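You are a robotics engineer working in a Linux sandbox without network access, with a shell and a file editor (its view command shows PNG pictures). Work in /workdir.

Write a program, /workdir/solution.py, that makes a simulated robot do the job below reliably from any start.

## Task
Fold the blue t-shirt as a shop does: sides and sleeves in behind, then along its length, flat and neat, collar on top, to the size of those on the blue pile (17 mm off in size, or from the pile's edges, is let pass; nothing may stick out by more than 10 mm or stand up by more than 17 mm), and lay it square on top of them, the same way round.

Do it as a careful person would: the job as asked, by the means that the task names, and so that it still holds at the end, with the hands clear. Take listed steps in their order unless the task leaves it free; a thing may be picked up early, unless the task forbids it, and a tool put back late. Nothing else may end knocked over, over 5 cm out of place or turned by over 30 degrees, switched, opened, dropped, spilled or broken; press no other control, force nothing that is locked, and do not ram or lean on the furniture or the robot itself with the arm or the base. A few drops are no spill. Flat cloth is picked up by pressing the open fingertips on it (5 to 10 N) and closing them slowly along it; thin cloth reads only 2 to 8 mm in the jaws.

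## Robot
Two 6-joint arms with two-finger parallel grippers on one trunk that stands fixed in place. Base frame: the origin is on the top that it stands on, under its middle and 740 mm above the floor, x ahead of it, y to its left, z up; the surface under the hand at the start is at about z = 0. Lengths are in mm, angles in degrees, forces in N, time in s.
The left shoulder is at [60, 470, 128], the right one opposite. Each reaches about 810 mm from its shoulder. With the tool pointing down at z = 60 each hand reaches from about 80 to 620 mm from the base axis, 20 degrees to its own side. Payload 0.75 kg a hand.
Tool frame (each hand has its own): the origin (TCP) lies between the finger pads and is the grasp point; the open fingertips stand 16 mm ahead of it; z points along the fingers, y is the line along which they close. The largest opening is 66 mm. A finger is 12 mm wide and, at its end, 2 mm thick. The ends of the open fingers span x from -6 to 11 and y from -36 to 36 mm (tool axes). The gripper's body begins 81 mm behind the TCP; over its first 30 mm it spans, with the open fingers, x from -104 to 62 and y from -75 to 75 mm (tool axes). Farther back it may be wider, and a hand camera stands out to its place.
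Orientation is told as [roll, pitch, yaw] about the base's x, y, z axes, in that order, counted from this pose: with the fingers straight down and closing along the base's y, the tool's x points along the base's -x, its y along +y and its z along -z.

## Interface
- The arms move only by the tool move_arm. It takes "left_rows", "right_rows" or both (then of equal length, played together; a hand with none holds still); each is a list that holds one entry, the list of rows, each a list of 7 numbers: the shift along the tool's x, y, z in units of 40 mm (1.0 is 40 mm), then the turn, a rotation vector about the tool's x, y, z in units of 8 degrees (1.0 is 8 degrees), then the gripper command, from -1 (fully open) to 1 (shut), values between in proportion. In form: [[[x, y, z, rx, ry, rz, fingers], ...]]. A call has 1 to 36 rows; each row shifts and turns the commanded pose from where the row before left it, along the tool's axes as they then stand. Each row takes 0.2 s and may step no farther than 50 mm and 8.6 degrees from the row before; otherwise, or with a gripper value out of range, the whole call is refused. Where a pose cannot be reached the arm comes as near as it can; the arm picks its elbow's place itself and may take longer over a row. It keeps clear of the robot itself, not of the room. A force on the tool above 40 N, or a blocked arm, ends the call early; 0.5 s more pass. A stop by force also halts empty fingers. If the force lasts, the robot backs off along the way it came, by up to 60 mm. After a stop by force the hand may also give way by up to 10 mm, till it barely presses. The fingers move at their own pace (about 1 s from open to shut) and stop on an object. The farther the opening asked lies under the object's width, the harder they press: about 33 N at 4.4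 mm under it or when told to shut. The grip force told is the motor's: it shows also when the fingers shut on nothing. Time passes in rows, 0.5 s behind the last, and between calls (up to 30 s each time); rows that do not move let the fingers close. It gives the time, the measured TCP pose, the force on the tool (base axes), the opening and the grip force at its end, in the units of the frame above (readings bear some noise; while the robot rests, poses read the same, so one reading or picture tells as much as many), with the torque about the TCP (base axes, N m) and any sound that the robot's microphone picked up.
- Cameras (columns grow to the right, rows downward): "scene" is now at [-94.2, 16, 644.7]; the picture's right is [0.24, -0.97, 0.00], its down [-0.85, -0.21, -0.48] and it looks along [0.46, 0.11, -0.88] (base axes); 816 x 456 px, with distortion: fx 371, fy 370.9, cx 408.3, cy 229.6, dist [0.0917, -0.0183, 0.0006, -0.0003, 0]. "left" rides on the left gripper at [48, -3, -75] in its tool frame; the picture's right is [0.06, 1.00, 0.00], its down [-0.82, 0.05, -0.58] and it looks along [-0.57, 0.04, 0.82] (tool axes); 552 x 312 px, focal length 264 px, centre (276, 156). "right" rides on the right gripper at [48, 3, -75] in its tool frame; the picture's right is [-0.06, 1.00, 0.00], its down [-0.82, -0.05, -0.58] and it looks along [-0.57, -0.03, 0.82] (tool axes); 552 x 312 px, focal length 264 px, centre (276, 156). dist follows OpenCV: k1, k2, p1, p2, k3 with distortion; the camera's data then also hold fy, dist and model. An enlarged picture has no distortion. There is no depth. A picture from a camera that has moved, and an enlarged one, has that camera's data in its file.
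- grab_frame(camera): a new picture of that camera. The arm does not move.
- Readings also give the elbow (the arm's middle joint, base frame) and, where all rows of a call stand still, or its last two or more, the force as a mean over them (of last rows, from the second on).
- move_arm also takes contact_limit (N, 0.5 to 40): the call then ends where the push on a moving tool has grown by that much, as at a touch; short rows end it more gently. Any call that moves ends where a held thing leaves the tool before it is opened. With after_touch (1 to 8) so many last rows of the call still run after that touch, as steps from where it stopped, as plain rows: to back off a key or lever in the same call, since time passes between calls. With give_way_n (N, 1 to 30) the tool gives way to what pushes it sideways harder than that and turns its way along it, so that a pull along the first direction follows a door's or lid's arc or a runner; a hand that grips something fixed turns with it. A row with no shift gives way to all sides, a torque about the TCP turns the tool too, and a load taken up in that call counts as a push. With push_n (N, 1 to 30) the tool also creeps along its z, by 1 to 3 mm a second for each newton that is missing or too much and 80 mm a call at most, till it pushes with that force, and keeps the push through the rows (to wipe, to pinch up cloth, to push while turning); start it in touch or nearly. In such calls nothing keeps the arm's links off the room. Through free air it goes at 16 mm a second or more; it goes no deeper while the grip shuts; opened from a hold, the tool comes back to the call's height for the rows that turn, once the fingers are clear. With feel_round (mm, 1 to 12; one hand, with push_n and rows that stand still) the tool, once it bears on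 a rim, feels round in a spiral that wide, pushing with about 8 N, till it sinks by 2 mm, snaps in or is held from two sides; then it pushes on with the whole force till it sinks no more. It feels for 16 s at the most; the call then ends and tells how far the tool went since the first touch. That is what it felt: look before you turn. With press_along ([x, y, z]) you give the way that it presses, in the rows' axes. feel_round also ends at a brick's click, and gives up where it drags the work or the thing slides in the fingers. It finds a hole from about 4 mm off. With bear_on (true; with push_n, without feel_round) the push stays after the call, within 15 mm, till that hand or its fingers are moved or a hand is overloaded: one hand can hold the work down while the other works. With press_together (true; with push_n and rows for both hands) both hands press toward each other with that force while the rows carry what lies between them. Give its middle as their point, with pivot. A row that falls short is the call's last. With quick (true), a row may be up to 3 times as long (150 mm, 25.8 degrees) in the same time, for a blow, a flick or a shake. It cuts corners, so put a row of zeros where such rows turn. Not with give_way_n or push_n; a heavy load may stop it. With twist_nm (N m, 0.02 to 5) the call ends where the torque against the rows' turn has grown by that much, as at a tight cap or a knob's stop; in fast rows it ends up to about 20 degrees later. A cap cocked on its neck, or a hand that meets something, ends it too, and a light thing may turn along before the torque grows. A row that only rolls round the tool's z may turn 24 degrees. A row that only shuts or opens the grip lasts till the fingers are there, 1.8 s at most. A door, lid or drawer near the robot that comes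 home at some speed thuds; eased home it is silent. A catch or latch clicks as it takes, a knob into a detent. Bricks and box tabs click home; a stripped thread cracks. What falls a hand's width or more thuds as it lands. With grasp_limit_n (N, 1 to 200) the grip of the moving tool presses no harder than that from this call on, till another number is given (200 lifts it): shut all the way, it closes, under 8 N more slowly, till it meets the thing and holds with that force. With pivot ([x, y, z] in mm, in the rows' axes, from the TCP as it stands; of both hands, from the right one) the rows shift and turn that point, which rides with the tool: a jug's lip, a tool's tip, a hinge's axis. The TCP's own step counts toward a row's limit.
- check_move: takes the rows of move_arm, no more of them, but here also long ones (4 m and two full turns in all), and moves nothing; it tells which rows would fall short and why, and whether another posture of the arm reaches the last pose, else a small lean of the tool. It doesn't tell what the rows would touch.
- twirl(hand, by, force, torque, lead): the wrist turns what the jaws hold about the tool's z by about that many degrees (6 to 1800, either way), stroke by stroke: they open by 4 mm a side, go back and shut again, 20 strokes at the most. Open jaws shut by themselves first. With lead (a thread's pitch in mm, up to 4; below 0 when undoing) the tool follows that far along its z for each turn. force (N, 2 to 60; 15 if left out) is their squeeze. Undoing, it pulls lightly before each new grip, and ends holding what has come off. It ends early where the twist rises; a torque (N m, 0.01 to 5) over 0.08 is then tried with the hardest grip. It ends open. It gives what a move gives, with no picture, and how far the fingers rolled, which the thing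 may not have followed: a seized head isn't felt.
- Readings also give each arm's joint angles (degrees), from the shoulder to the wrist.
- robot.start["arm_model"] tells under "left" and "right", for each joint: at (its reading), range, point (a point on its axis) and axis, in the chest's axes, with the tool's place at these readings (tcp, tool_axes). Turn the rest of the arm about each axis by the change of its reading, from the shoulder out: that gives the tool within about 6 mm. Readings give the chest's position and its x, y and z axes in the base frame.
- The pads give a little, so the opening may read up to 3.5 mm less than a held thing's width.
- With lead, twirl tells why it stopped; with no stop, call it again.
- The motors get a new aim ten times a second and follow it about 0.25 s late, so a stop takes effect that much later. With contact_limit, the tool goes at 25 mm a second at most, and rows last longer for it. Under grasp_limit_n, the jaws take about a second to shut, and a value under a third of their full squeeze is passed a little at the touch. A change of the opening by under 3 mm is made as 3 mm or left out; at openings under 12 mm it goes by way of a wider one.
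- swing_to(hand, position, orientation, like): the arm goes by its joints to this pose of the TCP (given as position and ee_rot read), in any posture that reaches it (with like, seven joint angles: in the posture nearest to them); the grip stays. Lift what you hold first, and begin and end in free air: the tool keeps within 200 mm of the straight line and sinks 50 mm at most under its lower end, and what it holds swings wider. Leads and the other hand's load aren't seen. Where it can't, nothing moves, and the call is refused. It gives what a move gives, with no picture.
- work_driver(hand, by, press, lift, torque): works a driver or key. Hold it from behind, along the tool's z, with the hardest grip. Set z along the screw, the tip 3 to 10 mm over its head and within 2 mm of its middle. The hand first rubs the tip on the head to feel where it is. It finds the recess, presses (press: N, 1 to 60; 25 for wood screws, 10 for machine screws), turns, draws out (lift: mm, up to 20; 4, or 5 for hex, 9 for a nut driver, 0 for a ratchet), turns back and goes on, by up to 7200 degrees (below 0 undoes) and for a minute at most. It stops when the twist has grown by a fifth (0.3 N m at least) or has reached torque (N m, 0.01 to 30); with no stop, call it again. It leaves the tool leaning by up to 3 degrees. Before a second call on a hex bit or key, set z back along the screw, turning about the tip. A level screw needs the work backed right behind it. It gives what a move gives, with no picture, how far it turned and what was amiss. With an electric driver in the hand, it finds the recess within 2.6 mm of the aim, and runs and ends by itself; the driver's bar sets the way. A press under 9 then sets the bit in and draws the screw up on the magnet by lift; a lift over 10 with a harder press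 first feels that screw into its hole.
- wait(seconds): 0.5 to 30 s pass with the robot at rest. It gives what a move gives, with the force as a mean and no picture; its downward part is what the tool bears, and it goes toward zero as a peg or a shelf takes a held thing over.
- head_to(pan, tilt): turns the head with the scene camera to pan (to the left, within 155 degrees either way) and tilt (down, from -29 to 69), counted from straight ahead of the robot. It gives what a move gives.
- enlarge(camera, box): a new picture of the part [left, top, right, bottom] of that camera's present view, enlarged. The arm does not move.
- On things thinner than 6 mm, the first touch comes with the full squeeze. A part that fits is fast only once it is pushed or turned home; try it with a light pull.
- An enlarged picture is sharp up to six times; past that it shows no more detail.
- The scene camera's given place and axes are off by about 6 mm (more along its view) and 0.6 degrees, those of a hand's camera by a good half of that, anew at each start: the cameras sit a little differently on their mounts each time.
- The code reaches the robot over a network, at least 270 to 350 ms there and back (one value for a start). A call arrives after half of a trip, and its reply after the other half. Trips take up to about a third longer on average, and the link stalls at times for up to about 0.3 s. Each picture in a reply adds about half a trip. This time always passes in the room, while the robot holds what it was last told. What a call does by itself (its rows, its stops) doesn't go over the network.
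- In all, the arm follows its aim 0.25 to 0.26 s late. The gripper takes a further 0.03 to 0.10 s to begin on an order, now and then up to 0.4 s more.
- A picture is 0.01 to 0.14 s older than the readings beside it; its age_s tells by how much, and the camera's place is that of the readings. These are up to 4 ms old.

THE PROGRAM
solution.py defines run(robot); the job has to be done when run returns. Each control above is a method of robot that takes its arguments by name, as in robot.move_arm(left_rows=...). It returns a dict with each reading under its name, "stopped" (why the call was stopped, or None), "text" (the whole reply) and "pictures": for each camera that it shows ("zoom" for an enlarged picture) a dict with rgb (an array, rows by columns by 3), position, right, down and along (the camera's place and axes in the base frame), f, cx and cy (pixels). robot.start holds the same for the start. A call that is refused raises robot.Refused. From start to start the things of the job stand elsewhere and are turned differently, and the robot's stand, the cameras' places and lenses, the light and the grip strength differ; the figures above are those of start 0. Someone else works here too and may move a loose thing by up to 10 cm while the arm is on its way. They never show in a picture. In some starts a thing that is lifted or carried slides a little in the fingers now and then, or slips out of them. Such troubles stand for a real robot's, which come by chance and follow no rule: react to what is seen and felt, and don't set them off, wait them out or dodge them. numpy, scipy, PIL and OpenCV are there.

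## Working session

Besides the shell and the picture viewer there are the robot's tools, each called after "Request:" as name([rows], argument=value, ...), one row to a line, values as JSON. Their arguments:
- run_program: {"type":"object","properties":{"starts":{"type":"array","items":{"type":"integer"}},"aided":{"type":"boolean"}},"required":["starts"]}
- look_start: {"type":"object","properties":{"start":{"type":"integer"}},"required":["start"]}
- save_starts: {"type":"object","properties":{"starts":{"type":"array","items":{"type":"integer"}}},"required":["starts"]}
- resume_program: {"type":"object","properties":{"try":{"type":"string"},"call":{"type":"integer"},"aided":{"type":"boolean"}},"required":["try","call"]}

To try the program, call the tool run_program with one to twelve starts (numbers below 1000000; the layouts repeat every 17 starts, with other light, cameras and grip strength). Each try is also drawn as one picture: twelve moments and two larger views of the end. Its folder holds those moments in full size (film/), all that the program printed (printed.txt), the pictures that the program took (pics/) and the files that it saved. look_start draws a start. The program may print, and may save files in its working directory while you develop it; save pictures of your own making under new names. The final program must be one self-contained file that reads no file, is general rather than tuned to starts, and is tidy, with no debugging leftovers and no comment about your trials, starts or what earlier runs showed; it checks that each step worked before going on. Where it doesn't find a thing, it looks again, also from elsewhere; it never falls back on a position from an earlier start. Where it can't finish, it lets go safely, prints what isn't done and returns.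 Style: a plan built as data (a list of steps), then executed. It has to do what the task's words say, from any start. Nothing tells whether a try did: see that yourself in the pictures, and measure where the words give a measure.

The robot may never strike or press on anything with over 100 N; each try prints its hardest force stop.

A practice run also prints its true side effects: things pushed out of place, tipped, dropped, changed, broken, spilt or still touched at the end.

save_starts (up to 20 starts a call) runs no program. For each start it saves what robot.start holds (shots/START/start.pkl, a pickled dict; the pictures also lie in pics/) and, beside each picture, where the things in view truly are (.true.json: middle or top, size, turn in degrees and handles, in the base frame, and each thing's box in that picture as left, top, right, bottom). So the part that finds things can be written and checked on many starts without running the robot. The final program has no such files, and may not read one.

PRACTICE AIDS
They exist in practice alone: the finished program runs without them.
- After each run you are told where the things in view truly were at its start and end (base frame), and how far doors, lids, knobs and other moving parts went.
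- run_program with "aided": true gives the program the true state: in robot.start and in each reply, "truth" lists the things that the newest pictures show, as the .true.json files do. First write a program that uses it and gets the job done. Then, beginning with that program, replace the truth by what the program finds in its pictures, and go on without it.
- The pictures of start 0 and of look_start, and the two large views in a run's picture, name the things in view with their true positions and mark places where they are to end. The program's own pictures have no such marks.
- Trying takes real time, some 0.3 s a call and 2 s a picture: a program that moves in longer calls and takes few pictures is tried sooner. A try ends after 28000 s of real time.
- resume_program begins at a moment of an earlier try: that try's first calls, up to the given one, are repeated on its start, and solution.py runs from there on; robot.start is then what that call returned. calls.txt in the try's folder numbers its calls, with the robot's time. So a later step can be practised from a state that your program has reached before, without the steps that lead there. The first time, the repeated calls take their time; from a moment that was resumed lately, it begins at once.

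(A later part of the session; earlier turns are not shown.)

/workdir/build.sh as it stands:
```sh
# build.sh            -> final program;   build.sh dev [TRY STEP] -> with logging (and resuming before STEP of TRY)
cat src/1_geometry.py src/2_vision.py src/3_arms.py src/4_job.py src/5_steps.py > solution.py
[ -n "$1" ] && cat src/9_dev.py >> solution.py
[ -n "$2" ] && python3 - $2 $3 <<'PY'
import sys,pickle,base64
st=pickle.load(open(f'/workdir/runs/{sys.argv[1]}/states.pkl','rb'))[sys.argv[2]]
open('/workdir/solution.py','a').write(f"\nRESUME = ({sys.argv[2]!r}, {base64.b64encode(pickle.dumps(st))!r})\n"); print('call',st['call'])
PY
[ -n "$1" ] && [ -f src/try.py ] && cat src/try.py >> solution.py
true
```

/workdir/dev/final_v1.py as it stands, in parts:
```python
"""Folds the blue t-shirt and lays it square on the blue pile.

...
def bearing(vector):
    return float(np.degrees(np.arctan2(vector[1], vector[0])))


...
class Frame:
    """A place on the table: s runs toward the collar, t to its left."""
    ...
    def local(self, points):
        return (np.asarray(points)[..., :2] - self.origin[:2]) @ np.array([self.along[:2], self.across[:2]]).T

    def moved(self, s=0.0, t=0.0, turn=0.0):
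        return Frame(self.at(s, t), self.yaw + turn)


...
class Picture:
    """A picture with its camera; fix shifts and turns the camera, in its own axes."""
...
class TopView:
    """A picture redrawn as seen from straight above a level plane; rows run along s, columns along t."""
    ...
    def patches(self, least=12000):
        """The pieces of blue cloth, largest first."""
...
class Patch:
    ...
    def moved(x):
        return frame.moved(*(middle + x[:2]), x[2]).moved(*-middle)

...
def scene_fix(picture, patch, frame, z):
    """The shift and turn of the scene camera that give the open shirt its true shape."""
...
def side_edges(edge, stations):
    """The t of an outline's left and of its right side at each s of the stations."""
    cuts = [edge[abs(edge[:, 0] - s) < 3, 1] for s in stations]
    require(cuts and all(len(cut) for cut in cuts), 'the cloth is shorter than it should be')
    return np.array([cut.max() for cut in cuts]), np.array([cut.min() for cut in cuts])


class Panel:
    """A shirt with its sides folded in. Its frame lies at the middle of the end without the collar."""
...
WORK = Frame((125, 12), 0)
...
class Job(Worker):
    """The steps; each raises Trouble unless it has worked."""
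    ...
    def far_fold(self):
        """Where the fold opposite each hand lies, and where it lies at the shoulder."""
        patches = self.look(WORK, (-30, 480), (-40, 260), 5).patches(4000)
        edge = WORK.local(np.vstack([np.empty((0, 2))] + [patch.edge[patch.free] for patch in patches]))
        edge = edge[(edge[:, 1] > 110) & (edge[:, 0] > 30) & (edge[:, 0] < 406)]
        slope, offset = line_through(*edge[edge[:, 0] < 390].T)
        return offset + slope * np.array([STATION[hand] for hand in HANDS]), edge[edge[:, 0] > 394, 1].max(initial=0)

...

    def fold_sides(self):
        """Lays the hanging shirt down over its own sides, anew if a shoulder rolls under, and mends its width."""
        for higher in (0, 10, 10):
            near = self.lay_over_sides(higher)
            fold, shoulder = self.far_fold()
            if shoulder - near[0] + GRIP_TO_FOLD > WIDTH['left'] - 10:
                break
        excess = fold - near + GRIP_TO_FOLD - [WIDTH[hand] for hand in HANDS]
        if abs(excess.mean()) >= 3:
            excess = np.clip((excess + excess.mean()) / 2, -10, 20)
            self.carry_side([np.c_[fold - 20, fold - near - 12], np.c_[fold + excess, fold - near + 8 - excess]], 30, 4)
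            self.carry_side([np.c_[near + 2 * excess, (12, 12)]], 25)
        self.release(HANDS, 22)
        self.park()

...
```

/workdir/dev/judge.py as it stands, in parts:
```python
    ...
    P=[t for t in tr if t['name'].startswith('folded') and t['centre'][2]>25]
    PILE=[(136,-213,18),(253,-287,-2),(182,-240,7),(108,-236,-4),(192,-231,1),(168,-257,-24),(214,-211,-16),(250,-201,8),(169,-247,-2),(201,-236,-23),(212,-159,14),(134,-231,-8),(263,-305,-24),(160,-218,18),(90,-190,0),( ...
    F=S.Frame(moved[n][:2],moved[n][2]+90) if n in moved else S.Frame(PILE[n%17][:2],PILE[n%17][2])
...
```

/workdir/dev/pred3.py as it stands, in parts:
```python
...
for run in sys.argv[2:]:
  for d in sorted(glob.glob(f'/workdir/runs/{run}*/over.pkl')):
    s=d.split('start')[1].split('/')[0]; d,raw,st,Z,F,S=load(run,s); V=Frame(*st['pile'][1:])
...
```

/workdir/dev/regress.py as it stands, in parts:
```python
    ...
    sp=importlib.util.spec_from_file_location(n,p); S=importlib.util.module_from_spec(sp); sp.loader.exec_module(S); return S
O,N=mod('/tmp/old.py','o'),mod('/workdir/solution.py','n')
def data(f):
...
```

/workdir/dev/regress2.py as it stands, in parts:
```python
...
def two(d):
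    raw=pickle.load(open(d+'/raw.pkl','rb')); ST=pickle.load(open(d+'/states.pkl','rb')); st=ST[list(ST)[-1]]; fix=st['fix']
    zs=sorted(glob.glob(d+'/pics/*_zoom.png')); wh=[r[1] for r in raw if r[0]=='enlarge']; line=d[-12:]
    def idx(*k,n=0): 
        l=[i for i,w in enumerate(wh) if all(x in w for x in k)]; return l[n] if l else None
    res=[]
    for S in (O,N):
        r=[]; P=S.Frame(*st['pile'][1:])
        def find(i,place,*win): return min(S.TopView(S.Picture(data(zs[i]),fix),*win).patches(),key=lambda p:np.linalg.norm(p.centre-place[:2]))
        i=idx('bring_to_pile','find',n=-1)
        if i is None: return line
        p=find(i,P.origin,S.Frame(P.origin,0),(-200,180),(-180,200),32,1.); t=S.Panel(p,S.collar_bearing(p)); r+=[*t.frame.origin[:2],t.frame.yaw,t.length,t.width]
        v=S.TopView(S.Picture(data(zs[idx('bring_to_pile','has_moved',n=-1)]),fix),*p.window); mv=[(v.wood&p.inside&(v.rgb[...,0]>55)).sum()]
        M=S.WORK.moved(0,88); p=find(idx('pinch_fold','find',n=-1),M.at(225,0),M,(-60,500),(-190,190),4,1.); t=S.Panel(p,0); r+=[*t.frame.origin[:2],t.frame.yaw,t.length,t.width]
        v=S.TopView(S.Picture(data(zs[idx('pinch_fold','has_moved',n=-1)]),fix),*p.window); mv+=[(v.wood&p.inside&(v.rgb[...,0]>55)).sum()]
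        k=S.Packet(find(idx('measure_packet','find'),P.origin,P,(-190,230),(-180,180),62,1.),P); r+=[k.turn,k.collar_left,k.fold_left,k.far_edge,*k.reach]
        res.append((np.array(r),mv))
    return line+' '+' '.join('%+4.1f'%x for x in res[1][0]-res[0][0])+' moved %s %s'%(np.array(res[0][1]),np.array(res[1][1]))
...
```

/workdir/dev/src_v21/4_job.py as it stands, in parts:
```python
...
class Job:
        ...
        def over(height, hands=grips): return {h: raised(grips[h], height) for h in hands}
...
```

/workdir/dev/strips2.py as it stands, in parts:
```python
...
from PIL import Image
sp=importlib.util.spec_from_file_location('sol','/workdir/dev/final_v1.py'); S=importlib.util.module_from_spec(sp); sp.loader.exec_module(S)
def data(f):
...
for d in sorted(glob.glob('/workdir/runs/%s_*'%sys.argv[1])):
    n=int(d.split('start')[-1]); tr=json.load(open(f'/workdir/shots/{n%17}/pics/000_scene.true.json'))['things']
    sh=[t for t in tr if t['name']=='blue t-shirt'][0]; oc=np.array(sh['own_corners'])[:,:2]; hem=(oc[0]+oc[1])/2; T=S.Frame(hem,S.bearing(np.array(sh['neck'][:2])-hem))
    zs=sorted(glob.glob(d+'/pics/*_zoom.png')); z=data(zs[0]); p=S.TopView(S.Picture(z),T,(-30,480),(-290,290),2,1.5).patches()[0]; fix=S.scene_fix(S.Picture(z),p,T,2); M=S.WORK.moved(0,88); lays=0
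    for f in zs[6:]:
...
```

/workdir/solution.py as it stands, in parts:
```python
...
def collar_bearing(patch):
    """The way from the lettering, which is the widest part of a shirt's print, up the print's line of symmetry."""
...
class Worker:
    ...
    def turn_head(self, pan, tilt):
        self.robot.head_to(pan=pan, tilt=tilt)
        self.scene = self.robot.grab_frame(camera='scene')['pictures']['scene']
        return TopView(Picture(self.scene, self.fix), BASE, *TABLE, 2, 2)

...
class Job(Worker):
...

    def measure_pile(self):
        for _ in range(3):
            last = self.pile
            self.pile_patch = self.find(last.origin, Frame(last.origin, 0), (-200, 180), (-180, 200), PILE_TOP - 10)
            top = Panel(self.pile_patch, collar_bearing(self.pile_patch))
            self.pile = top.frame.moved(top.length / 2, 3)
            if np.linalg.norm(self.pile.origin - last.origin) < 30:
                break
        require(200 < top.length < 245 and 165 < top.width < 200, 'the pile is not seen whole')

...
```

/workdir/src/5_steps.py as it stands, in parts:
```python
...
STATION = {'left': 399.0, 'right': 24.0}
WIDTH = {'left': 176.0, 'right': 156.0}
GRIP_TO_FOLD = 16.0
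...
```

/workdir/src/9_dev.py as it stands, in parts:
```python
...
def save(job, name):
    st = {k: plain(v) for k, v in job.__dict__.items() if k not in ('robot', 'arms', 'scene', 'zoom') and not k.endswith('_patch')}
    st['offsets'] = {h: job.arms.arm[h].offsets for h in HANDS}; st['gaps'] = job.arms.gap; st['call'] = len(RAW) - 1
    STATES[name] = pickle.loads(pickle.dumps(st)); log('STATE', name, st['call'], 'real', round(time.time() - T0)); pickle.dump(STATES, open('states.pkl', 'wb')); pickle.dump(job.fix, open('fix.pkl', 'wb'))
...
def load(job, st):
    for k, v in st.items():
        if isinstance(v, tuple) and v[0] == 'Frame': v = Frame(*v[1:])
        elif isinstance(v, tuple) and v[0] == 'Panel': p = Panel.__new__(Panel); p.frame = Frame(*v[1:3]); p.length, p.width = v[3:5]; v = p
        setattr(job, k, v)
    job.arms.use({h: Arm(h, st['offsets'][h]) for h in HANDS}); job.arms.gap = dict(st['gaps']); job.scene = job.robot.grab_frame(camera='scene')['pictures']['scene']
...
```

```bash
cd /workdir; cat > /tmp/e.py <<'E'
import sys,glob,json,pickle,numpy as np,cv2,importlib.util
from PIL import Image
sp=importlib.util.spec_from_file_location('sol','/workdir/dev/final_v1.py'); S=importlib.util.module_from_spec(sp); sp.loader.exec_module(S)
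def data(f):
    j=json.load(open(f[:-4]+'.json')); j['rgb']=np.array(Image.open(f).convert('RGB')); return j
M=S.WORK.moved(0,88); rows=[]
class J:
    def look(s,*w): return S.TopView(s.pic,*w,1.)
for d in sorted(glob.glob('runs/029_*')+glob.glob('runs/03[234]_*')):
  try:
    zs=sorted(glob.glob(d+'/pics/*_zoom.png')); j=J()
    if '034_' in d:
        n=int(d.split('start')[-1]); tr=json.load(open(f'/workdir/shots/{n%17}/pics/000_scene.true.json'))['things']
        sh=[t for t in tr if t['name']=='blue t-shirt'][0]; oc=np.array(sh['own_corners'])[:,:2]; hem=(oc[0]+oc[1])/2; T=S.Frame(hem,S.bearing(np.array(sh['neck'][:2])-hem))
        z=data(zs[0]); p=S.TopView(S.Picture(z),T,(-30,480),(-290,290),2,1.5).patches()[0]; fix=S.scene_fix(S.Picture(z),p,T,2); i=7 if n==5005 else 6; near=np.array([12,10.5]); mended=n in (5000,5001,5002,5006,5009,5010); app=None
    else:
        raw=pickle.load(open(d+'/raw.pkl','rb')); ST=pickle.load(open(d+'/states.pkl','rb')); fix=ST[list(ST)[-1]]['fix']
        E=[k for k,r in enumerate(raw) if r[0]=='enlarge']; i=[i for i,k in enumerate(E) if 'fold_sides' in raw[k][1]][-1]; k=E[i]
        near=np.array([S.WORK.local(raw[k-1][3]['tips'][h])[1] for h in S.HANDS]); rel=[q for q in range(k,len(raw)) if 'release' in raw[q][1]][0]; mended=rel>k+1
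        app=(np.array([S.WORK.local(raw[rel-1][3]['tips'][h])[1] for h in S.HANDS])-near)/2
    j.pic=S.Picture(data(zs[i]),fix); fold,sho=S.Job.far_fold(j); pre=fold-near+16
    if app is None: ex=pre-(176,156); app=np.clip((ex+ex.mean())/2,-10,20)*mended
    p=S.TopView(S.Picture(data(zs[i+1]),fix),M,(-60,500),(-190,190),4,1.).patches()[0]; pn=S.Panel(p,0); l,r=S.side_edges(pn.frame.local(p.edge),np.array([30,220,340,390.])); w=l-r
    rows.append((mended,*pre,*app,*w)); print(d[5:],mended,'pre',pre.round(),'applied',app.round(),'strip',w.round(),' rest',(np.array([w[2],w[0]])-pre+app).round())
  except Exception as e: print(d,repr(e))
pickle.dump(rows,open('/tmp/rows.pkl','wb'))
E
python3 /tmp/e.py
```

```text
runs/029_start114 IndexError('list index out of range')
runs/029_start119 Trouble('the cloth is shorter than it should be')
runs/029_start120 Trouble('the cloth is shorter than it should be')
runs/029_start122 Trouble('the cloth is shorter than it should be')
runs/029_start123 Trouble('the cloth is shorter than it should be')
runs/029_start125 KeyError('tips')
runs/029_start126 Trouble('the cloth is shorter than it should be')
runs/029_start129 Trouble('the cloth is shorter than it should be')
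runs/029_start131 IndexError('list index out of range')
runs/029_start132 Trouble('the cloth is shorter than it should be')
runs/029_start133 Trouble('the cloth is shorter than it should be')
runs/029_start135 Trouble('the cloth is shorter than it should be')
032_start136 True pre [181. 158.] applied [5. 2.] strip [148. 174. 178. 175.]  rest [ 2. -8.]
runs/032_start138 KeyError('tips')
032_start139 True pre [179. 172.] applied [ 5. 12.] strip [160. 170. 169. 153.]  rest [-5.  0.]
runs/032_start141 KeyError('tips')
032_start142 True pre [183. 160.] applied [6. 4.] strip [148. 169. 170. 169.]  rest [-6. -8.]
032_start145 True pre [186. 154.] applied [7. 1.] strip [149. 167. 176. 172.]  rest [-3. -3.]
runs/032_start148 KeyError('tips')
032_start149 True pre [177. 162.] applied [3. 5.] strip [154. 173. 176. 177.]  rest [ 2. -3.]
032_start150 True pre [179. 159.] applied [3. 2.] strip [148. 169. 175. 177.]  rest [-0. -9.]
runs/032_start151 KeyError('tips')
runs/032_start152 KeyError('tips')
runs/032_start169 KeyError('tips')
033_start170 True pre [189. 151.] applied [ 8. -0.] strip [141. 165. 174. 176.]  rest [ -6. -11.]
033_start171 True pre [183. 156.] applied [4. 1.] strip [150. 170. 175. 176.]  rest [-3. -5.]
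runs/033_start173 KeyError('tips')
runs/033_start174 KeyError('tips')
runs/033_start175 IndexError('list index out of range')
033_start177 True pre [189. 161.] applied [11.  6.] strip [145. 175. 175. 174.]  rest [ -3. -10.]
033_start179 True pre [187. 156.] applied [8. 2.] strip [142. 171. 179. 183.]  rest [  0. -12.]
033_start182 True pre [192. 159.] applied [13.  6.] strip [142. 168. 177. 178.]  rest [ -2. -11.]
033_start183 True pre [174. 152.] applied [-4. -4.] strip [147. 173. 181. 181.]  rest [ 3. -9.]
033_start185 True pre [187. 152.] applied [ 8. -1.] strip [148. 167. 176. 171.]  rest [-4. -5.]
033_start186 True pre [191. 154.] applied [10.  2.] strip [141. 172. 179. 183.]  rest [ -2. -11.]
033_start203 True pre [188. 160.] applied [10.  6.] strip [144. 172. 177. 178.]  rest [ -0. -10.]
034_start5000 True pre [173. 163.] applied [-1.  4.] strip [159. 174. 179. 179.]  rest [6. 1.]
034_start5001 True pre [180. 169.] applied [ 6. 11.] strip [157. 175. 178. 169.]  rest [ 4. -1.]
034_start5002 True pre [171. 168.] applied [-1.  8.] strip [161. 173. 173. 168.]  rest [1. 1.]
034_start5003 False pre [171. 169.] applied [-0.  0.] strip [159. 174. 175. 174.]  rest [  4. -10.]
034_start5004 False pre [186. 156.] applied [0. 0.] strip [152. 176. 181. 182.]  rest [-4. -4.]
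034_start5005 False pre [173. 160.] applied [-0.  0.] strip [161. 169. 172. 173.]  rest [-1.  1.]
034_start5006 True pre [197. 170.] applied [19. 15.] strip [149. 169. 176. 178.]  rest [-1. -5.]
034_start5007 False pre [177. 156.] applied [0. 0.] strip [152. 176. 181. 179.]  rest [ 4. -4.]
034_start5008 False pre [172. 166.] applied [-0.  0.] strip [166. 176. 175. 170.]  rest [4. 0.]
034_start5009 True pre [194. 162.] applied [15.  9.] strip [144. 168. 177. 174.]  rest [-2. -9.]
034_start5010 True pre [189. 167.] applied [13. 12.] strip [141. 174. 178. 176.]  rest [  2. -14.]
034_start5011 False pre [175. 151.] applied [-0. -0.] strip [143. 169. 178. 181.]  rest [ 3. -8.]
```

```bash
cd /workdir; sed -i "s/WIDTH = {'left': 176.0, 'right': 156.0}/WIDTH = {'left': 176.0, 'right': 151.0}/" src/5_steps.py; sh build.sh; diff solution.py dev/final_v1.py; python3 dev/dry.py 0 14; cp solution.py dev/final_v2.py
```

```text
732c732
< WIDTH = {'left': 176.0, 'right': 151.0}
---
> WIDTH = {'left': 176.0, 'right': 156.0}
===== 0
Could not see that it lies square and neat: it does not lie on the pile.
Not done: see that it lies square and neat.
===== 14
Could not see that it lies square and neat: it does not lie on the pile.
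Not done: see that it lies square and neat.
```

Request:
run_program(starts=[5012,5013,5014,5015,5016,5017,5018,5019,5020,5025,5027,5031])

```text
start 5012: the program ran to its end; ended at 264 s after 116 calls; force stops 0; side effects: none; picture: runs/035_start5012/film.png
truly, at the start (base frame, mm): blue t-shirt middle [276.0, 171.0, 2.0], its own corners (two of the hem, then the upper outer ends) [[-4.0, 226.0, 2.0], [134.0, -77.0, 2.0], [485.0, -11.0, 3.0], [275.0, 448.0, 3.0]], the middle of its top edge [460.0, 255.0, 2.0], 100% lying open; folded blue t-shirt middle [89.0, -184.0, 31.0], turned -92.0 degrees; folded blue t-shirt middle [100.0, -194.0, 10.0], turned -94.0 degrees
truly, at the end (base frame, mm): blue t-shirt middle [85.0, -185.0, 53.0], its own corners (two of the hem, then the upper outer ends) [[182.0, -181.0, 51.0], [181.0, -198.0, 51.0], [134.0, -129.0, 57.0], [118.0, -239.0, 55.0]], the middle of its top edge [196.0, -191.0, 44.0], 26% lying open; folded blue t-shirt middle [89.0, -184.0, 31.0], turned -92.0 degrees; folded blue t-shirt middle [100.0, -194.0, 10.0], turned -94.0 degrees
The shirt lies folded and square on the pile.

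start 5013: the program ran to its end; ended at 254 s after 114 calls; force stops 0; side effects: none; picture: runs/035_start5013/film.png
truly, at the start (base frame, mm): blue t-shirt middle [276.0, 142.0, 2.0], its own corners (two of the hem, then the upper outer ends) [[15.0, 257.0, 2.0], [84.0, -69.0, 2.0], [441.0, -81.0, 3.0], [336.0, 413.0, 3.0]], the middle of its top edge [474.0, 184.0, 2.0], 100% lying open; folded blue t-shirt middle [246.0, -283.0, 31.0], turned -63.0 degrees; folded blue t-shirt middle [258.0, -289.0, 10.0], turned -66.0 degrees
truly, at the end (base frame, mm): blue t-shirt middle [236.0, -286.0, 53.0], its own corners (two of the hem, then the upper outer ends) [[321.0, -251.0, 51.0], [322.0, -273.0, 55.0], [243.0, -213.0, 56.0], [296.0, -316.0, 54.0]], the middle of its top edge [337.0, -244.0, 43.0], 27% lying open; folded blue t-shirt middle [245.0, -283.0, 31.0], turned -63.0 degrees; folded blue t-shirt middle [258.0, -289.0, 10.0], turned -66.0 degrees
The shirt lies folded and square on the pile.

start 5014: the program ran to its end; ended at 339 s after 154 calls; force stops 0; side effects: none; picture: runs/035_start5014/film.png
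truly, at the start (base frame, mm): blue t-shirt middle [248.0, 188.0, 2.0], its own corners (two of the hem, then the upper outer ends) [[-29.0, 258.0, 2.0], [94.0, -52.0, 2.0], [447.0, -4.0, 3.0], [261.0, 465.0, 3.0]], the middle of its top edge [436.0, 263.0, 2.0], 100% lying open; folded blue t-shirt middle [72.0, -223.0, 31.0], turned -72.0 degrees; folded blue t-shirt middle [85.0, -224.0, 10.0], turned -74.0 degrees
truly, at the end (base frame, mm): blue t-shirt middle [79.0, -249.0, 53.0], its own corners (two of the hem, then the upper outer ends) [[176.0, -228.0, 51.0], [180.0, -257.0, 53.0], [126.0, -189.0, 59.0], [118.0, -311.0, 55.0]], the middle of its top edge [190.0, -256.0, 50.0], 27% lying open; folded blue t-shirt middle [76.0, -249.0, 31.0], turned -92.0 degrees; folded blue t-shirt middle [89.0, -250.0, 10.0], turned -90.0 degrees
The shirt lies folded and square on the pile.

start 5015: the program ran to its end; ended at 245 s after 116 calls; force stops 0; side effects: none; picture: runs/035_start5015/film.png
truly, at the start (base frame, mm): blue t-shirt middle [290.0, 169.0, 2.0], its own corners (two of the hem, then the upper outer ends) [[40.0, 306.0, 2.0], [80.0, -24.0, 2.0], [434.0, -68.0, 3.0], [374.0, 433.0, 3.0]], the middle of its top edge [491.0, 193.0, 2.0], 100% lying open; folded blue t-shirt middle [136.0, -213.0, 31.0], turned -72.0 degrees; folded blue t-shirt middle [150.0, -214.0, 10.0], turned -74.0 degrees
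truly, at the end (base frame, mm): blue t-shirt middle [127.0, -214.0, 53.0], its own corners (two of the hem, then the upper outer ends) [[217.0, -180.0, 48.0], [230.0, -208.0, 48.0], [149.0, -145.0, 60.0], [184.0, -249.0, 51.0]], the middle of its top edge [236.0, -183.0, 43.0], 27% lying open; folded blue t-shirt middle [136.0, -213.0, 31.0], turned -72.0 degrees; folded blue t-shirt middle [150.0, -214.0, 10.0], turned -74.0 degrees
The shirt lies folded and square on the pile.

start 5016: the program ran to its end; ended at 245 s after 122 calls; force stops 0; side effects: none; picture: runs/035_start5016/film.png
truly, at the start (base frame, mm): blue t-shirt middle [291.0, 87.0, 2.0], its own corners (two of the hem, then the upper outer ends) [[37.0, 216.0, 2.0], [87.0, -113.0, 2.0], [443.0, -145.0, 3.0], [366.0, 354.0, 3.0]], the middle of its top edge [492.0, 118.0, 2.0], 100% lying open; folded blue t-shirt middle [253.0, -287.0, 31.0], turned -92.0 degrees; folded blue t-shirt middle [263.0, -297.0, 10.0], turned -94.0 degrees
truly, at the end (base frame, mm): blue t-shirt middle [240.0, -288.0, 54.0], its own corners (two of the hem, then the upper outer ends) [[343.0, -317.0, 48.0], [335.0, -322.0, 45.0], [288.0, -232.0, 61.0], [261.0, -344.0, 51.0]], the middle of its top edge [349.0, -303.0, 48.0], 26% lying open; folded blue t-shirt middle [252.0, -287.0, 31.0], turned -92.0 degrees; folded blue t-shirt middle [263.0, -297.0, 10.0], turned -94.0 degrees
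The shirt lies folded and square on the pile.

start 5017: the program ran to its end; ended at 246 s after 114 calls; force stops 0; side effects: none; picture: runs/035_start5017/film.png
truly, at the start (base frame, mm): blue t-shirt middle [279.0, 216.0, 2.0], its own corners (two of the hem, then the upper outer ends) [[16.0, 328.0, 2.0], [90.0, 3.0, 2.0], [446.0, -5.0, 3.0], [335.0, 488.0, 3.0]], the middle of its top edge [477.0, 261.0, 2.0], 100% lying open; folded blue t-shirt middle [182.0, -240.0, 31.0], turned -83.0 degrees; folded blue t-shirt middle [196.0, -242.0, 10.0], turned -86.0 degrees
truly, at the end (base frame, mm): blue t-shirt middle [180.0, -235.0, 54.0], its own corners (two of the hem, then the upper outer ends) [[272.0, -208.0, 50.0], [273.0, -249.0, 52.0], [211.0, -158.0, 59.0], [231.0, -277.0, 53.0]], the middle of its top edge [284.0, -215.0, 43.0], 26% lying open; folded blue t-shirt middle [182.0, -240.0, 31.0], turned -83.0 degrees; folded blue t-shirt middle [196.0, -242.0, 10.0], turned -86.0 degrees
The shirt lies folded and square on the pile.

start 5018: the program ran to its end; ended at 264 s after 120 calls; force stops 0; side effects: none; picture: runs/035_start5018/film.png
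truly, at the start (base frame, mm): blue t-shirt middle [299.0, 110.0, 2.0], its own corners (two of the hem, then the upper outer ends) [[81.0, 295.0, 2.0], [55.0, -37.0, 2.0], [394.0, -150.0, 3.0], [433.0, 353.0, 3.0]], the middle of its top edge [501.0, 95.0, 2.0], 100% lying open; folded blue t-shirt middle [108.0, -236.0, 31.0], turned -94.0 degrees; folded blue t-shirt middle [117.0, -249.0, 10.0], turned -97.0 degrees
truly, at the end (base frame, mm): blue t-shirt middle [98.0, -236.0, 53.0], its own corners (two of the hem, then the upper outer ends) [[196.0, -233.0, 47.0], [183.0, -250.0, 48.0], [150.0, -170.0, 63.0], [139.0, -301.0, 54.0]], the middle of its top edge [211.0, -244.0, 44.0], 26% lying open; folded blue t-shirt middle [108.0, -236.0, 31.0], turned -94.0 degrees; folded blue t-shirt middle [117.0, -249.0, 10.0], turned -97.0 degrees
The shirt lies folded and square on the pile.

start 5019: the program ran to its end; ended at 261 s after 122 calls; force stops 0; side effects: none; picture: runs/035_start5019/film.png
truly, at the start (base frame, mm): blue t-shirt middle [276.0, 220.0, 2.0], its own corners (two of the hem, then the upper outer ends) [[2.0, 301.0, 2.0], [112.0, -14.0, 2.0], [467.0, 20.0, 3.0], [301.0, 496.0, 3.0]], the middle of its top edge [467.0, 287.0, 2.0], 100% lying open; folded blue t-shirt middle [192.0, -231.0, 31.0], turned -89.0 degrees; folded blue t-shirt middle [203.0, -239.0, 10.0], turned -92.0 degrees
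truly, at the end (base frame, mm): blue t-shirt middle [189.0, -233.0, 53.0], its own corners (two of the hem, then the upper outer ends) [[283.0, -218.0, 48.0], [262.0, -257.0, 54.0], [240.0, -175.0, 59.0], [219.0, -271.0, 50.0]], the middle of its top edge [300.0, -209.0, 43.0], 27% lying open; folded blue t-shirt middle [192.0, -231.0, 31.0], turned -89.0 degrees; folded blue t-shirt middle [203.0, -239.0, 10.0], turned -92.0 degrees
The shirt lies folded and square on the pile.

start 5020: the program ran to its end; ended at 254 s after 121 calls; force stops 0; side effects: none; picture: runs/035_start5020/film.png
truly, at the start (base frame, mm): blue t-shirt middle [277.0, 122.0, 2.0], its own corners (two of the hem, then the upper outer ends) [[9.0, 220.0, 2.0], [98.0, -101.0, 2.0], [455.0, -91.0, 3.0], [320.0, 395.0, 3.0]], the middle of its top edge [472.0, 176.0, 2.0], 100% lying open; folded blue t-shirt middle [168.0, -257.0, 31.0], turned -114.0 degrees; folded blue t-shirt middle [173.0, -264.0, 10.0], turned -117.0 degrees
truly, at the end (base frame, mm): blue t-shirt middle [167.0, -254.0, 53.0], its own corners (two of the hem, then the upper outer ends) [[261.0, -285.0, 48.0], [241.0, -322.0, 48.0], [234.0, -226.0, 61.0], [180.0, -314.0, 54.0]], the middle of its top edge [259.0, -311.0, 44.0], 27% lying open; folded blue t-shirt middle [168.0, -257.0, 31.0], turned -114.0 degrees; folded blue t-shirt middle [173.0, -264.0, 10.0], turned -117.0 degrees
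The shirt lies folded and square on the pile.

start 5025: the program ran to its end; ended at 246 s after 115 calls; force stops 0; side effects: none; picture: runs/035_start5025/film.png
truly, at the start (base frame, mm): blue t-shirt middle [284.0, 219.0, 2.0], its own corners (two of the hem, then the upper outer ends) [[12.0, 307.0, 2.0], [114.0, -10.0, 2.0], [470.0, 14.0, 3.0], [316.0, 494.0, 3.0]], the middle of its top edge [477.0, 281.0, 2.0], 100% lying open; folded blue t-shirt middle [212.0, -159.0, 31.0], turned -76.0 degrees; folded blue t-shirt middle [226.0, -158.0, 10.0], turned -79.0 degrees
truly, at the end (base frame, mm): blue t-shirt middle [205.0, -164.0, 53.0], its own corners (two of the hem, then the upper outer ends) [[296.0, -121.0, 48.0], [297.0, -180.0, 50.0], [243.0, -97.0, 57.0], [254.0, -218.0, 51.0]], the middle of its top edge [319.0, -148.0, 43.0], 28% lying open; folded blue t-shirt middle [212.0, -159.0, 31.0], turned -76.0 degrees; folded blue t-shirt middle [226.0, -158.0, 10.0], turned -79.0 degrees
The shirt lies folded and square on the pile.

start 5027: the program ran to its end; ended at 289 s after 138 calls; force stops 0; side effects: none; picture: runs/035_start5027/film.png
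truly, at the start (base frame, mm): blue t-shirt middle [271.0, 131.0, 2.0], its own corners (two of the hem, then the upper outer ends) [[1.0, 222.0, 2.0], [99.0, -96.0, 2.0], [455.0, -77.0, 3.0], [305.0, 405.0, 2.0]], the middle of its top edge [465.0, 190.0, 2.0], 100% lying open; folded blue t-shirt middle [263.0, -305.0, 31.0], turned -114.0 degrees; folded blue t-shirt middle [268.0, -311.0, 10.0], turned -117.0 degrees
truly, at the end (base frame, mm): blue t-shirt middle [269.0, -272.0, 53.0], its own corners (two of the hem, then the upper outer ends) [[365.0, -284.0, 51.0], [360.0, -299.0, 53.0], [313.0, -213.0, 60.0], [302.0, -324.0, 56.0]], the middle of its top edge [375.0, -287.0, 48.0], 26% lying open; folded blue t-shirt middle [273.0, -277.0, 31.0], turned -94.0 degrees; folded blue t-shirt middle [283.0, -289.0, 10.0], turned -97.0 degrees
The shirt lies folded and square on the pile.

start 5031: the program ran to its end; ended at 333 s after 162 calls; force stops 0; side effects: none; picture: runs/035_start5031/film.png
truly, at the start (base frame, mm): blue t-shirt middle [248.0, 188.0, 2.0], its own corners (two of the hem, then the upper outer ends) [[-29.0, 258.0, 2.0], [94.0, -52.0, 2.0], [447.0, -4.0, 3.0], [261.0, 465.0, 3.0]], the middle of its top edge [436.0, 263.0, 2.0], 100% lying open; folded blue t-shirt middle [72.0, -223.0, 31.0], turned -72.0 degrees; folded blue t-shirt middle [85.0, -224.0, 10.0], turned -74.0 degrees
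truly, at the end (base frame, mm): blue t-shirt middle [77.0, -251.0, 53.0], its own corners (two of the hem, then the upper outer ends) [[177.0, -239.0, 44.0], [164.0, -278.0, 50.0], [136.0, -202.0, 61.0], [107.0, -306.0, 54.0]], the middle of its top edge [193.0, -247.0, 40.0], 27% lying open; folded blue t-shirt middle [77.0, -251.0, 31.0], turned -92.0 degrees; folded blue t-shirt middle [88.0, -252.0, 10.0], turned -90.0 degrees
The shirt lies folded and square on the pile.
```

```bash
cd /workdir; sed -i 's/(90,-190,0)/(89,-184,-2)/' dev/judge.py; python3 dev/strips2.py 035; cp /tmp/t.png /tmp/t2.png; python3 dev/judge.py 035 5014:76,-249,-92 5027:273,-277,-94 5031:77,-251,-92
```

```text
5012 lays 1 len 442 widths [145. 147. 155. 170. 177. 176.]
5013 lays 1 len 441 widths [151. 154. 164. 175. 178. 170.]
5014 lays 1 len 438 widths [146. 150. 163. 168. 174. 177.]
5015 lays 1 len 438 widths [150. 150. 161. 170. 177. 177.]
5016 lays 1 len 444 widths [140. 142. 151. 165. 173. 169.]
5017 lays 1 len 439 widths [157. 163. 167. 172. 171. 170.]
5018 lays 1 len 436 widths [154. 155. 157. 160. 166. 164.]
5019 lays 2 len 440 widths [150. 161. 162. 166. 167. 170.]
5020 lays 1 len 442 widths [155. 157. 160. 173. 177. 176.]
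5025 lays 1 len 442 widths [160. 166. 168. 172. 172. 172.]
5027 lays 1 len 440 widths [147. 149. 159. 174. 179. 178.]
5031 lays 1 len 440 widths [147. 150. 161. 172. 175. 169.]
5012 L14 near -112 far +106..+117 | left +87..+94 right -88..-97
5013 L15 near -113 far +98..+111 | left +101..+105 right -86..-97
5014 L16 near -112 far +115..+126 | left +89..+103 right -93..-97
5015 L0  near -116 far +104..+113 | left +92..+97 right -87..-95
5016 L1  near -121 far +93..+110 | left +92..+97 right -80..-107
5017 L2  near -115 far +102..+119 | left +92..+105 right -87..-92
5018 L3  near -116 far +102..+111 | left +89..+94 right -83..-92
5019 L4  near -116 far +105..+114 | left +89..+100 right -91..-94
5020 L5  near -119 far +101..+118 | left +87..+91 right -83..-102
5025 L10 near -117 far +105..+118 | left +89..+94 right -91..-105
5027 L12 near -126 far +104..+120 | left +91..+97 right -83..-93
5031 L16 near -112 far +115..+126 | left +90..+102 right -89..-97
```

View /tmp/t.png

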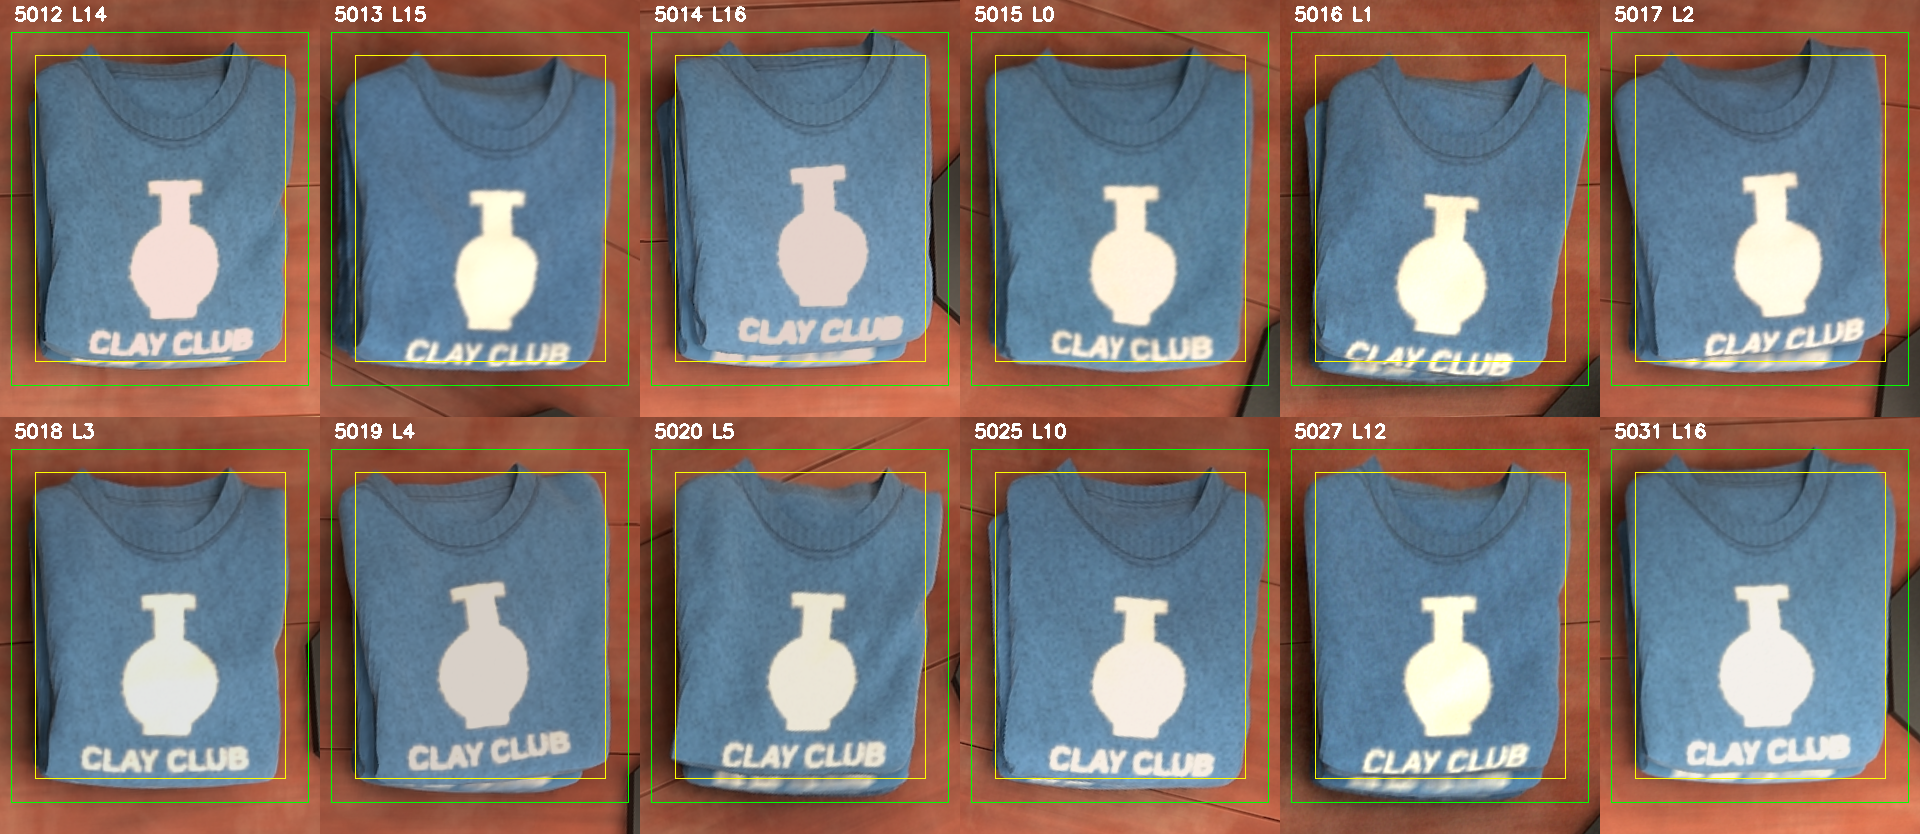

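```bash
cd /workdir; cat > /tmp/f.py <<'E'
import sys,glob,json,pickle,numpy as np,cv2,importlib.util
from PIL import Image
sp=importlib.util.spec_from_file_location('sol','/workdir/solution.py'); S=importlib.util.module_from_spec(sp); sp.loader.exec_module(S)
def data(f):
    j=json.load(open(f[:-4]+'.json')); j['rgb']=np.array(Image.open(f).convert('RGB')); return j
rows=[]; ims=[]
for d in sorted(glob.glob('runs/02[6-9]_*')+glob.glob('runs/03[23]_*')):
  try:
    raw=pickle.load(open(d+'/raw.pkl','rb')); ST=pickle.load(open(d+'/states.pkl','rb')); st=ST[list(ST)[-1]]; fix=st['fix']
    zs=sorted(glob.glob(d+'/pics/*_zoom.png')); Z=[r for r in raw if r[0]=='enlarge']
    if len(zs)!=len(Z): print(d,'count'); continue
    i=[i for i,r in enumerate(Z) if 'measure_pile' in r[1]][-1]; P=S.Frame(*st['pile'][1:])
    p=min(S.TopView(S.Picture(data(zs[i]),fix),S.Frame(P.origin,0),(-200,180),(-180,200),32,1.).patches(),key=lambda p:np.linalg.norm(p.centre-P.origin[:2])); t=S.Panel(p,S.collar_bearing(p)); E=t.frame.moved(t.length/2,3)
    T=[r[3]['truth'] for r in raw if len(r[3].get('truth',[]))>2]; Pl=max([q for q in T[-1] if q['name'].startswith('folded')],key=lambda t:t['centre'][2]); F=S.Frame(Pl['centre'],Pl['yaw']+90)
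    k=[k for k,r in enumerate(raw) if r[1].startswith('pat')][-1]; sh=[q for r in raw[k:] for q in r[3].get('truth',[]) if q['name']=='blue t-shirt' and r[0] in('enlarge','grab_frame')][0]
    n=P.local(np.array(sh['neck'])); e=F.local(E.origin)
    rows.append((int(d.split('start')[-1])%17,*F.origin[:2],F.yaw,*e,E.yaw-F.yaw,t.length,*(F.local(np.array(sh['neck']))-F.local(P.origin)),int(d[5:8])))
    if '033' in d:
        o=pickle.load(open(d+'/over.pkl','rb')); im=np.clip(S.TopView(S.Picture(o),F,(-150,150),(-115,115),52,.72).rgb*1.1,0,255).astype('u1'); px=lambda s_,t_:(int((t_+115)/.72),int((s_+150)/.72))
        cv2.rectangle(im,px(-110,-90),px(110,90),(255,255,0),1); im=im[::-1,::-1].copy(); h=F.local(np.array(sh['own_corners'][:2])); cv2.putText(im,'%s hem %+.0f %+.0f'%(d[-3:],*h[:,1]),(14,20),0,.6,(255,255,255),2); ims.append(im)
  except Exception as e: print(d,repr(e))
a=np.array(rows); a=a[np.argsort(a[:,1])]; np.set_printoptions(precision=1,suppress=True,linewidth=150); print('L x y yaw | est-true s t yaw len | neck rel. to used frame s t run'); print(a)
X=np.c_[np.ones(len(a)),(a[:,1]-170)/100,(a[:,2]+230)/100,a[:,3]/20]
for k,nm in ((4,'s'),(5,'t'),(6,'yaw'),(8,'neck s'),(9,'neck t')):
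    c=np.linalg.lstsq(X,a[:,k],rcond=None)[0]; print(nm,c,a[:,k].std().round(1),(a[:,k]-X@c).std().round(1))
while len(ims)%6: ims.append(ims[0]*0)
Image.fromarray(np.vstack([np.hstack(ims[i:i+6]) for i in range(0,len(ims),6)])).save('/tmp/t.png')
E
python3 /tmp/f.py
```

```text
runs/026_start118 count
runs/027_start118 count
runs/028_start118 count
runs/032_start136 count
runs/032_start138 count
runs/032_start139 count
runs/032_start141 count
runs/032_start142 count
runs/032_start145 count
runs/032_start148 count
runs/032_start149 count
runs/032_start150 count
runs/032_start151 count
runs/032_start169 count
runs/033_start170 count
runs/033_start171 count
runs/033_start173 count
runs/033_start174 count
runs/033_start175 count
runs/033_start177 count
runs/033_start179 count
runs/033_start182 count
runs/033_start183 count
runs/033_start185 count
runs/033_start186 count
runs/033_start203 count
L x y yaw | est-true s t yaw len | neck rel. to used frame s t run
[[  16.    62.  -265.     0.     7.6    1.4    1.7  223.4   96.4   29.6   32. ]
 [  16.    71.  -223.    18.     3.4   -0.7    1.1  221.8   93.6  -34.    29. ]
 [  14.    89.  -184.    -2.    -6.8    1.7    1.4  218.3  104.5   -9.3   29. ]
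 [   3.   108.  -236.    -4.    -3.2   -1.6    0.1  220.3  105.7    9.8   29. ]
 [   0.   136.  -213.    18.   -10.     2.6    0.8  220.5  115.1    2.1   29. ]
 [  13.   160.  -218.    18.     2.6    0.6   -0.2  219.    98.    26.8   29. ]
 [   4.   192.  -231.     1.     2.3    1.5    0.2  220.    98.7   -0.4   29. ]
 [  10.   212.  -159.    14.    -3.7   -1.9   -0.3  219.9  112.9   -2.7   29. ]
 [   6.   214.  -211.   -16.    -9.4   -2.3    0.3  221.5  102.4   33.1   29. ]
 [   7.   250.  -201.     8.    -1.4   -1.7    0.6  221.4  106.8    3.    29. ]
 [   1.   252.  -287.    -2.    -1.2    1.4    0.8  220.8  103.5    8.2   29. ]
 [  12.   272.  -274.     0.    -5.3   -4.8   -0.5  224.3  107.6   11.8   29. ]
 [  12.   272.  -276.    -1.    -6.7   -4.9   -0.8  223.8  107.5   -0.3   29. ]]
s [-2.9 -2.8 -5.9  3.3] 5.1 4.2
t [-0.7 -1.8  0.1  0.7] 2.4 1.9
yaw [ 0.5 -0.7 -0.1 -0.2] 0.7 0.5
neck s [103.6   4.4   5.9   0.9] 6.0 4.9
neck t [  8.6   1.5  -4.  -13.6] 17.1 15.2Traceback (most recent call last):
  File "/tmp/f.py", line 27, in <module>
    Image.fromarray(np.vstack([np.hstack(ims[i:i+6]) for i in range(0,len(ims),6)])).save('/tmp/t.png')
                    ~~~~~~~~~^^^^^^^^^^^^^^^^^^^^^^^^^^^^^^^^^^^^^^^^^^^^^^^^^^^^^^
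    return _nx.concatenate(arrs, 0, dtype=dtype, casting=casting)
           ~~~~~~~~~~~~~~~^^^^^^^^^^^^^^^^^^^^^^^^^^^^^^^^^^^^^^^
ValueError: need at least one array to concatenate
```

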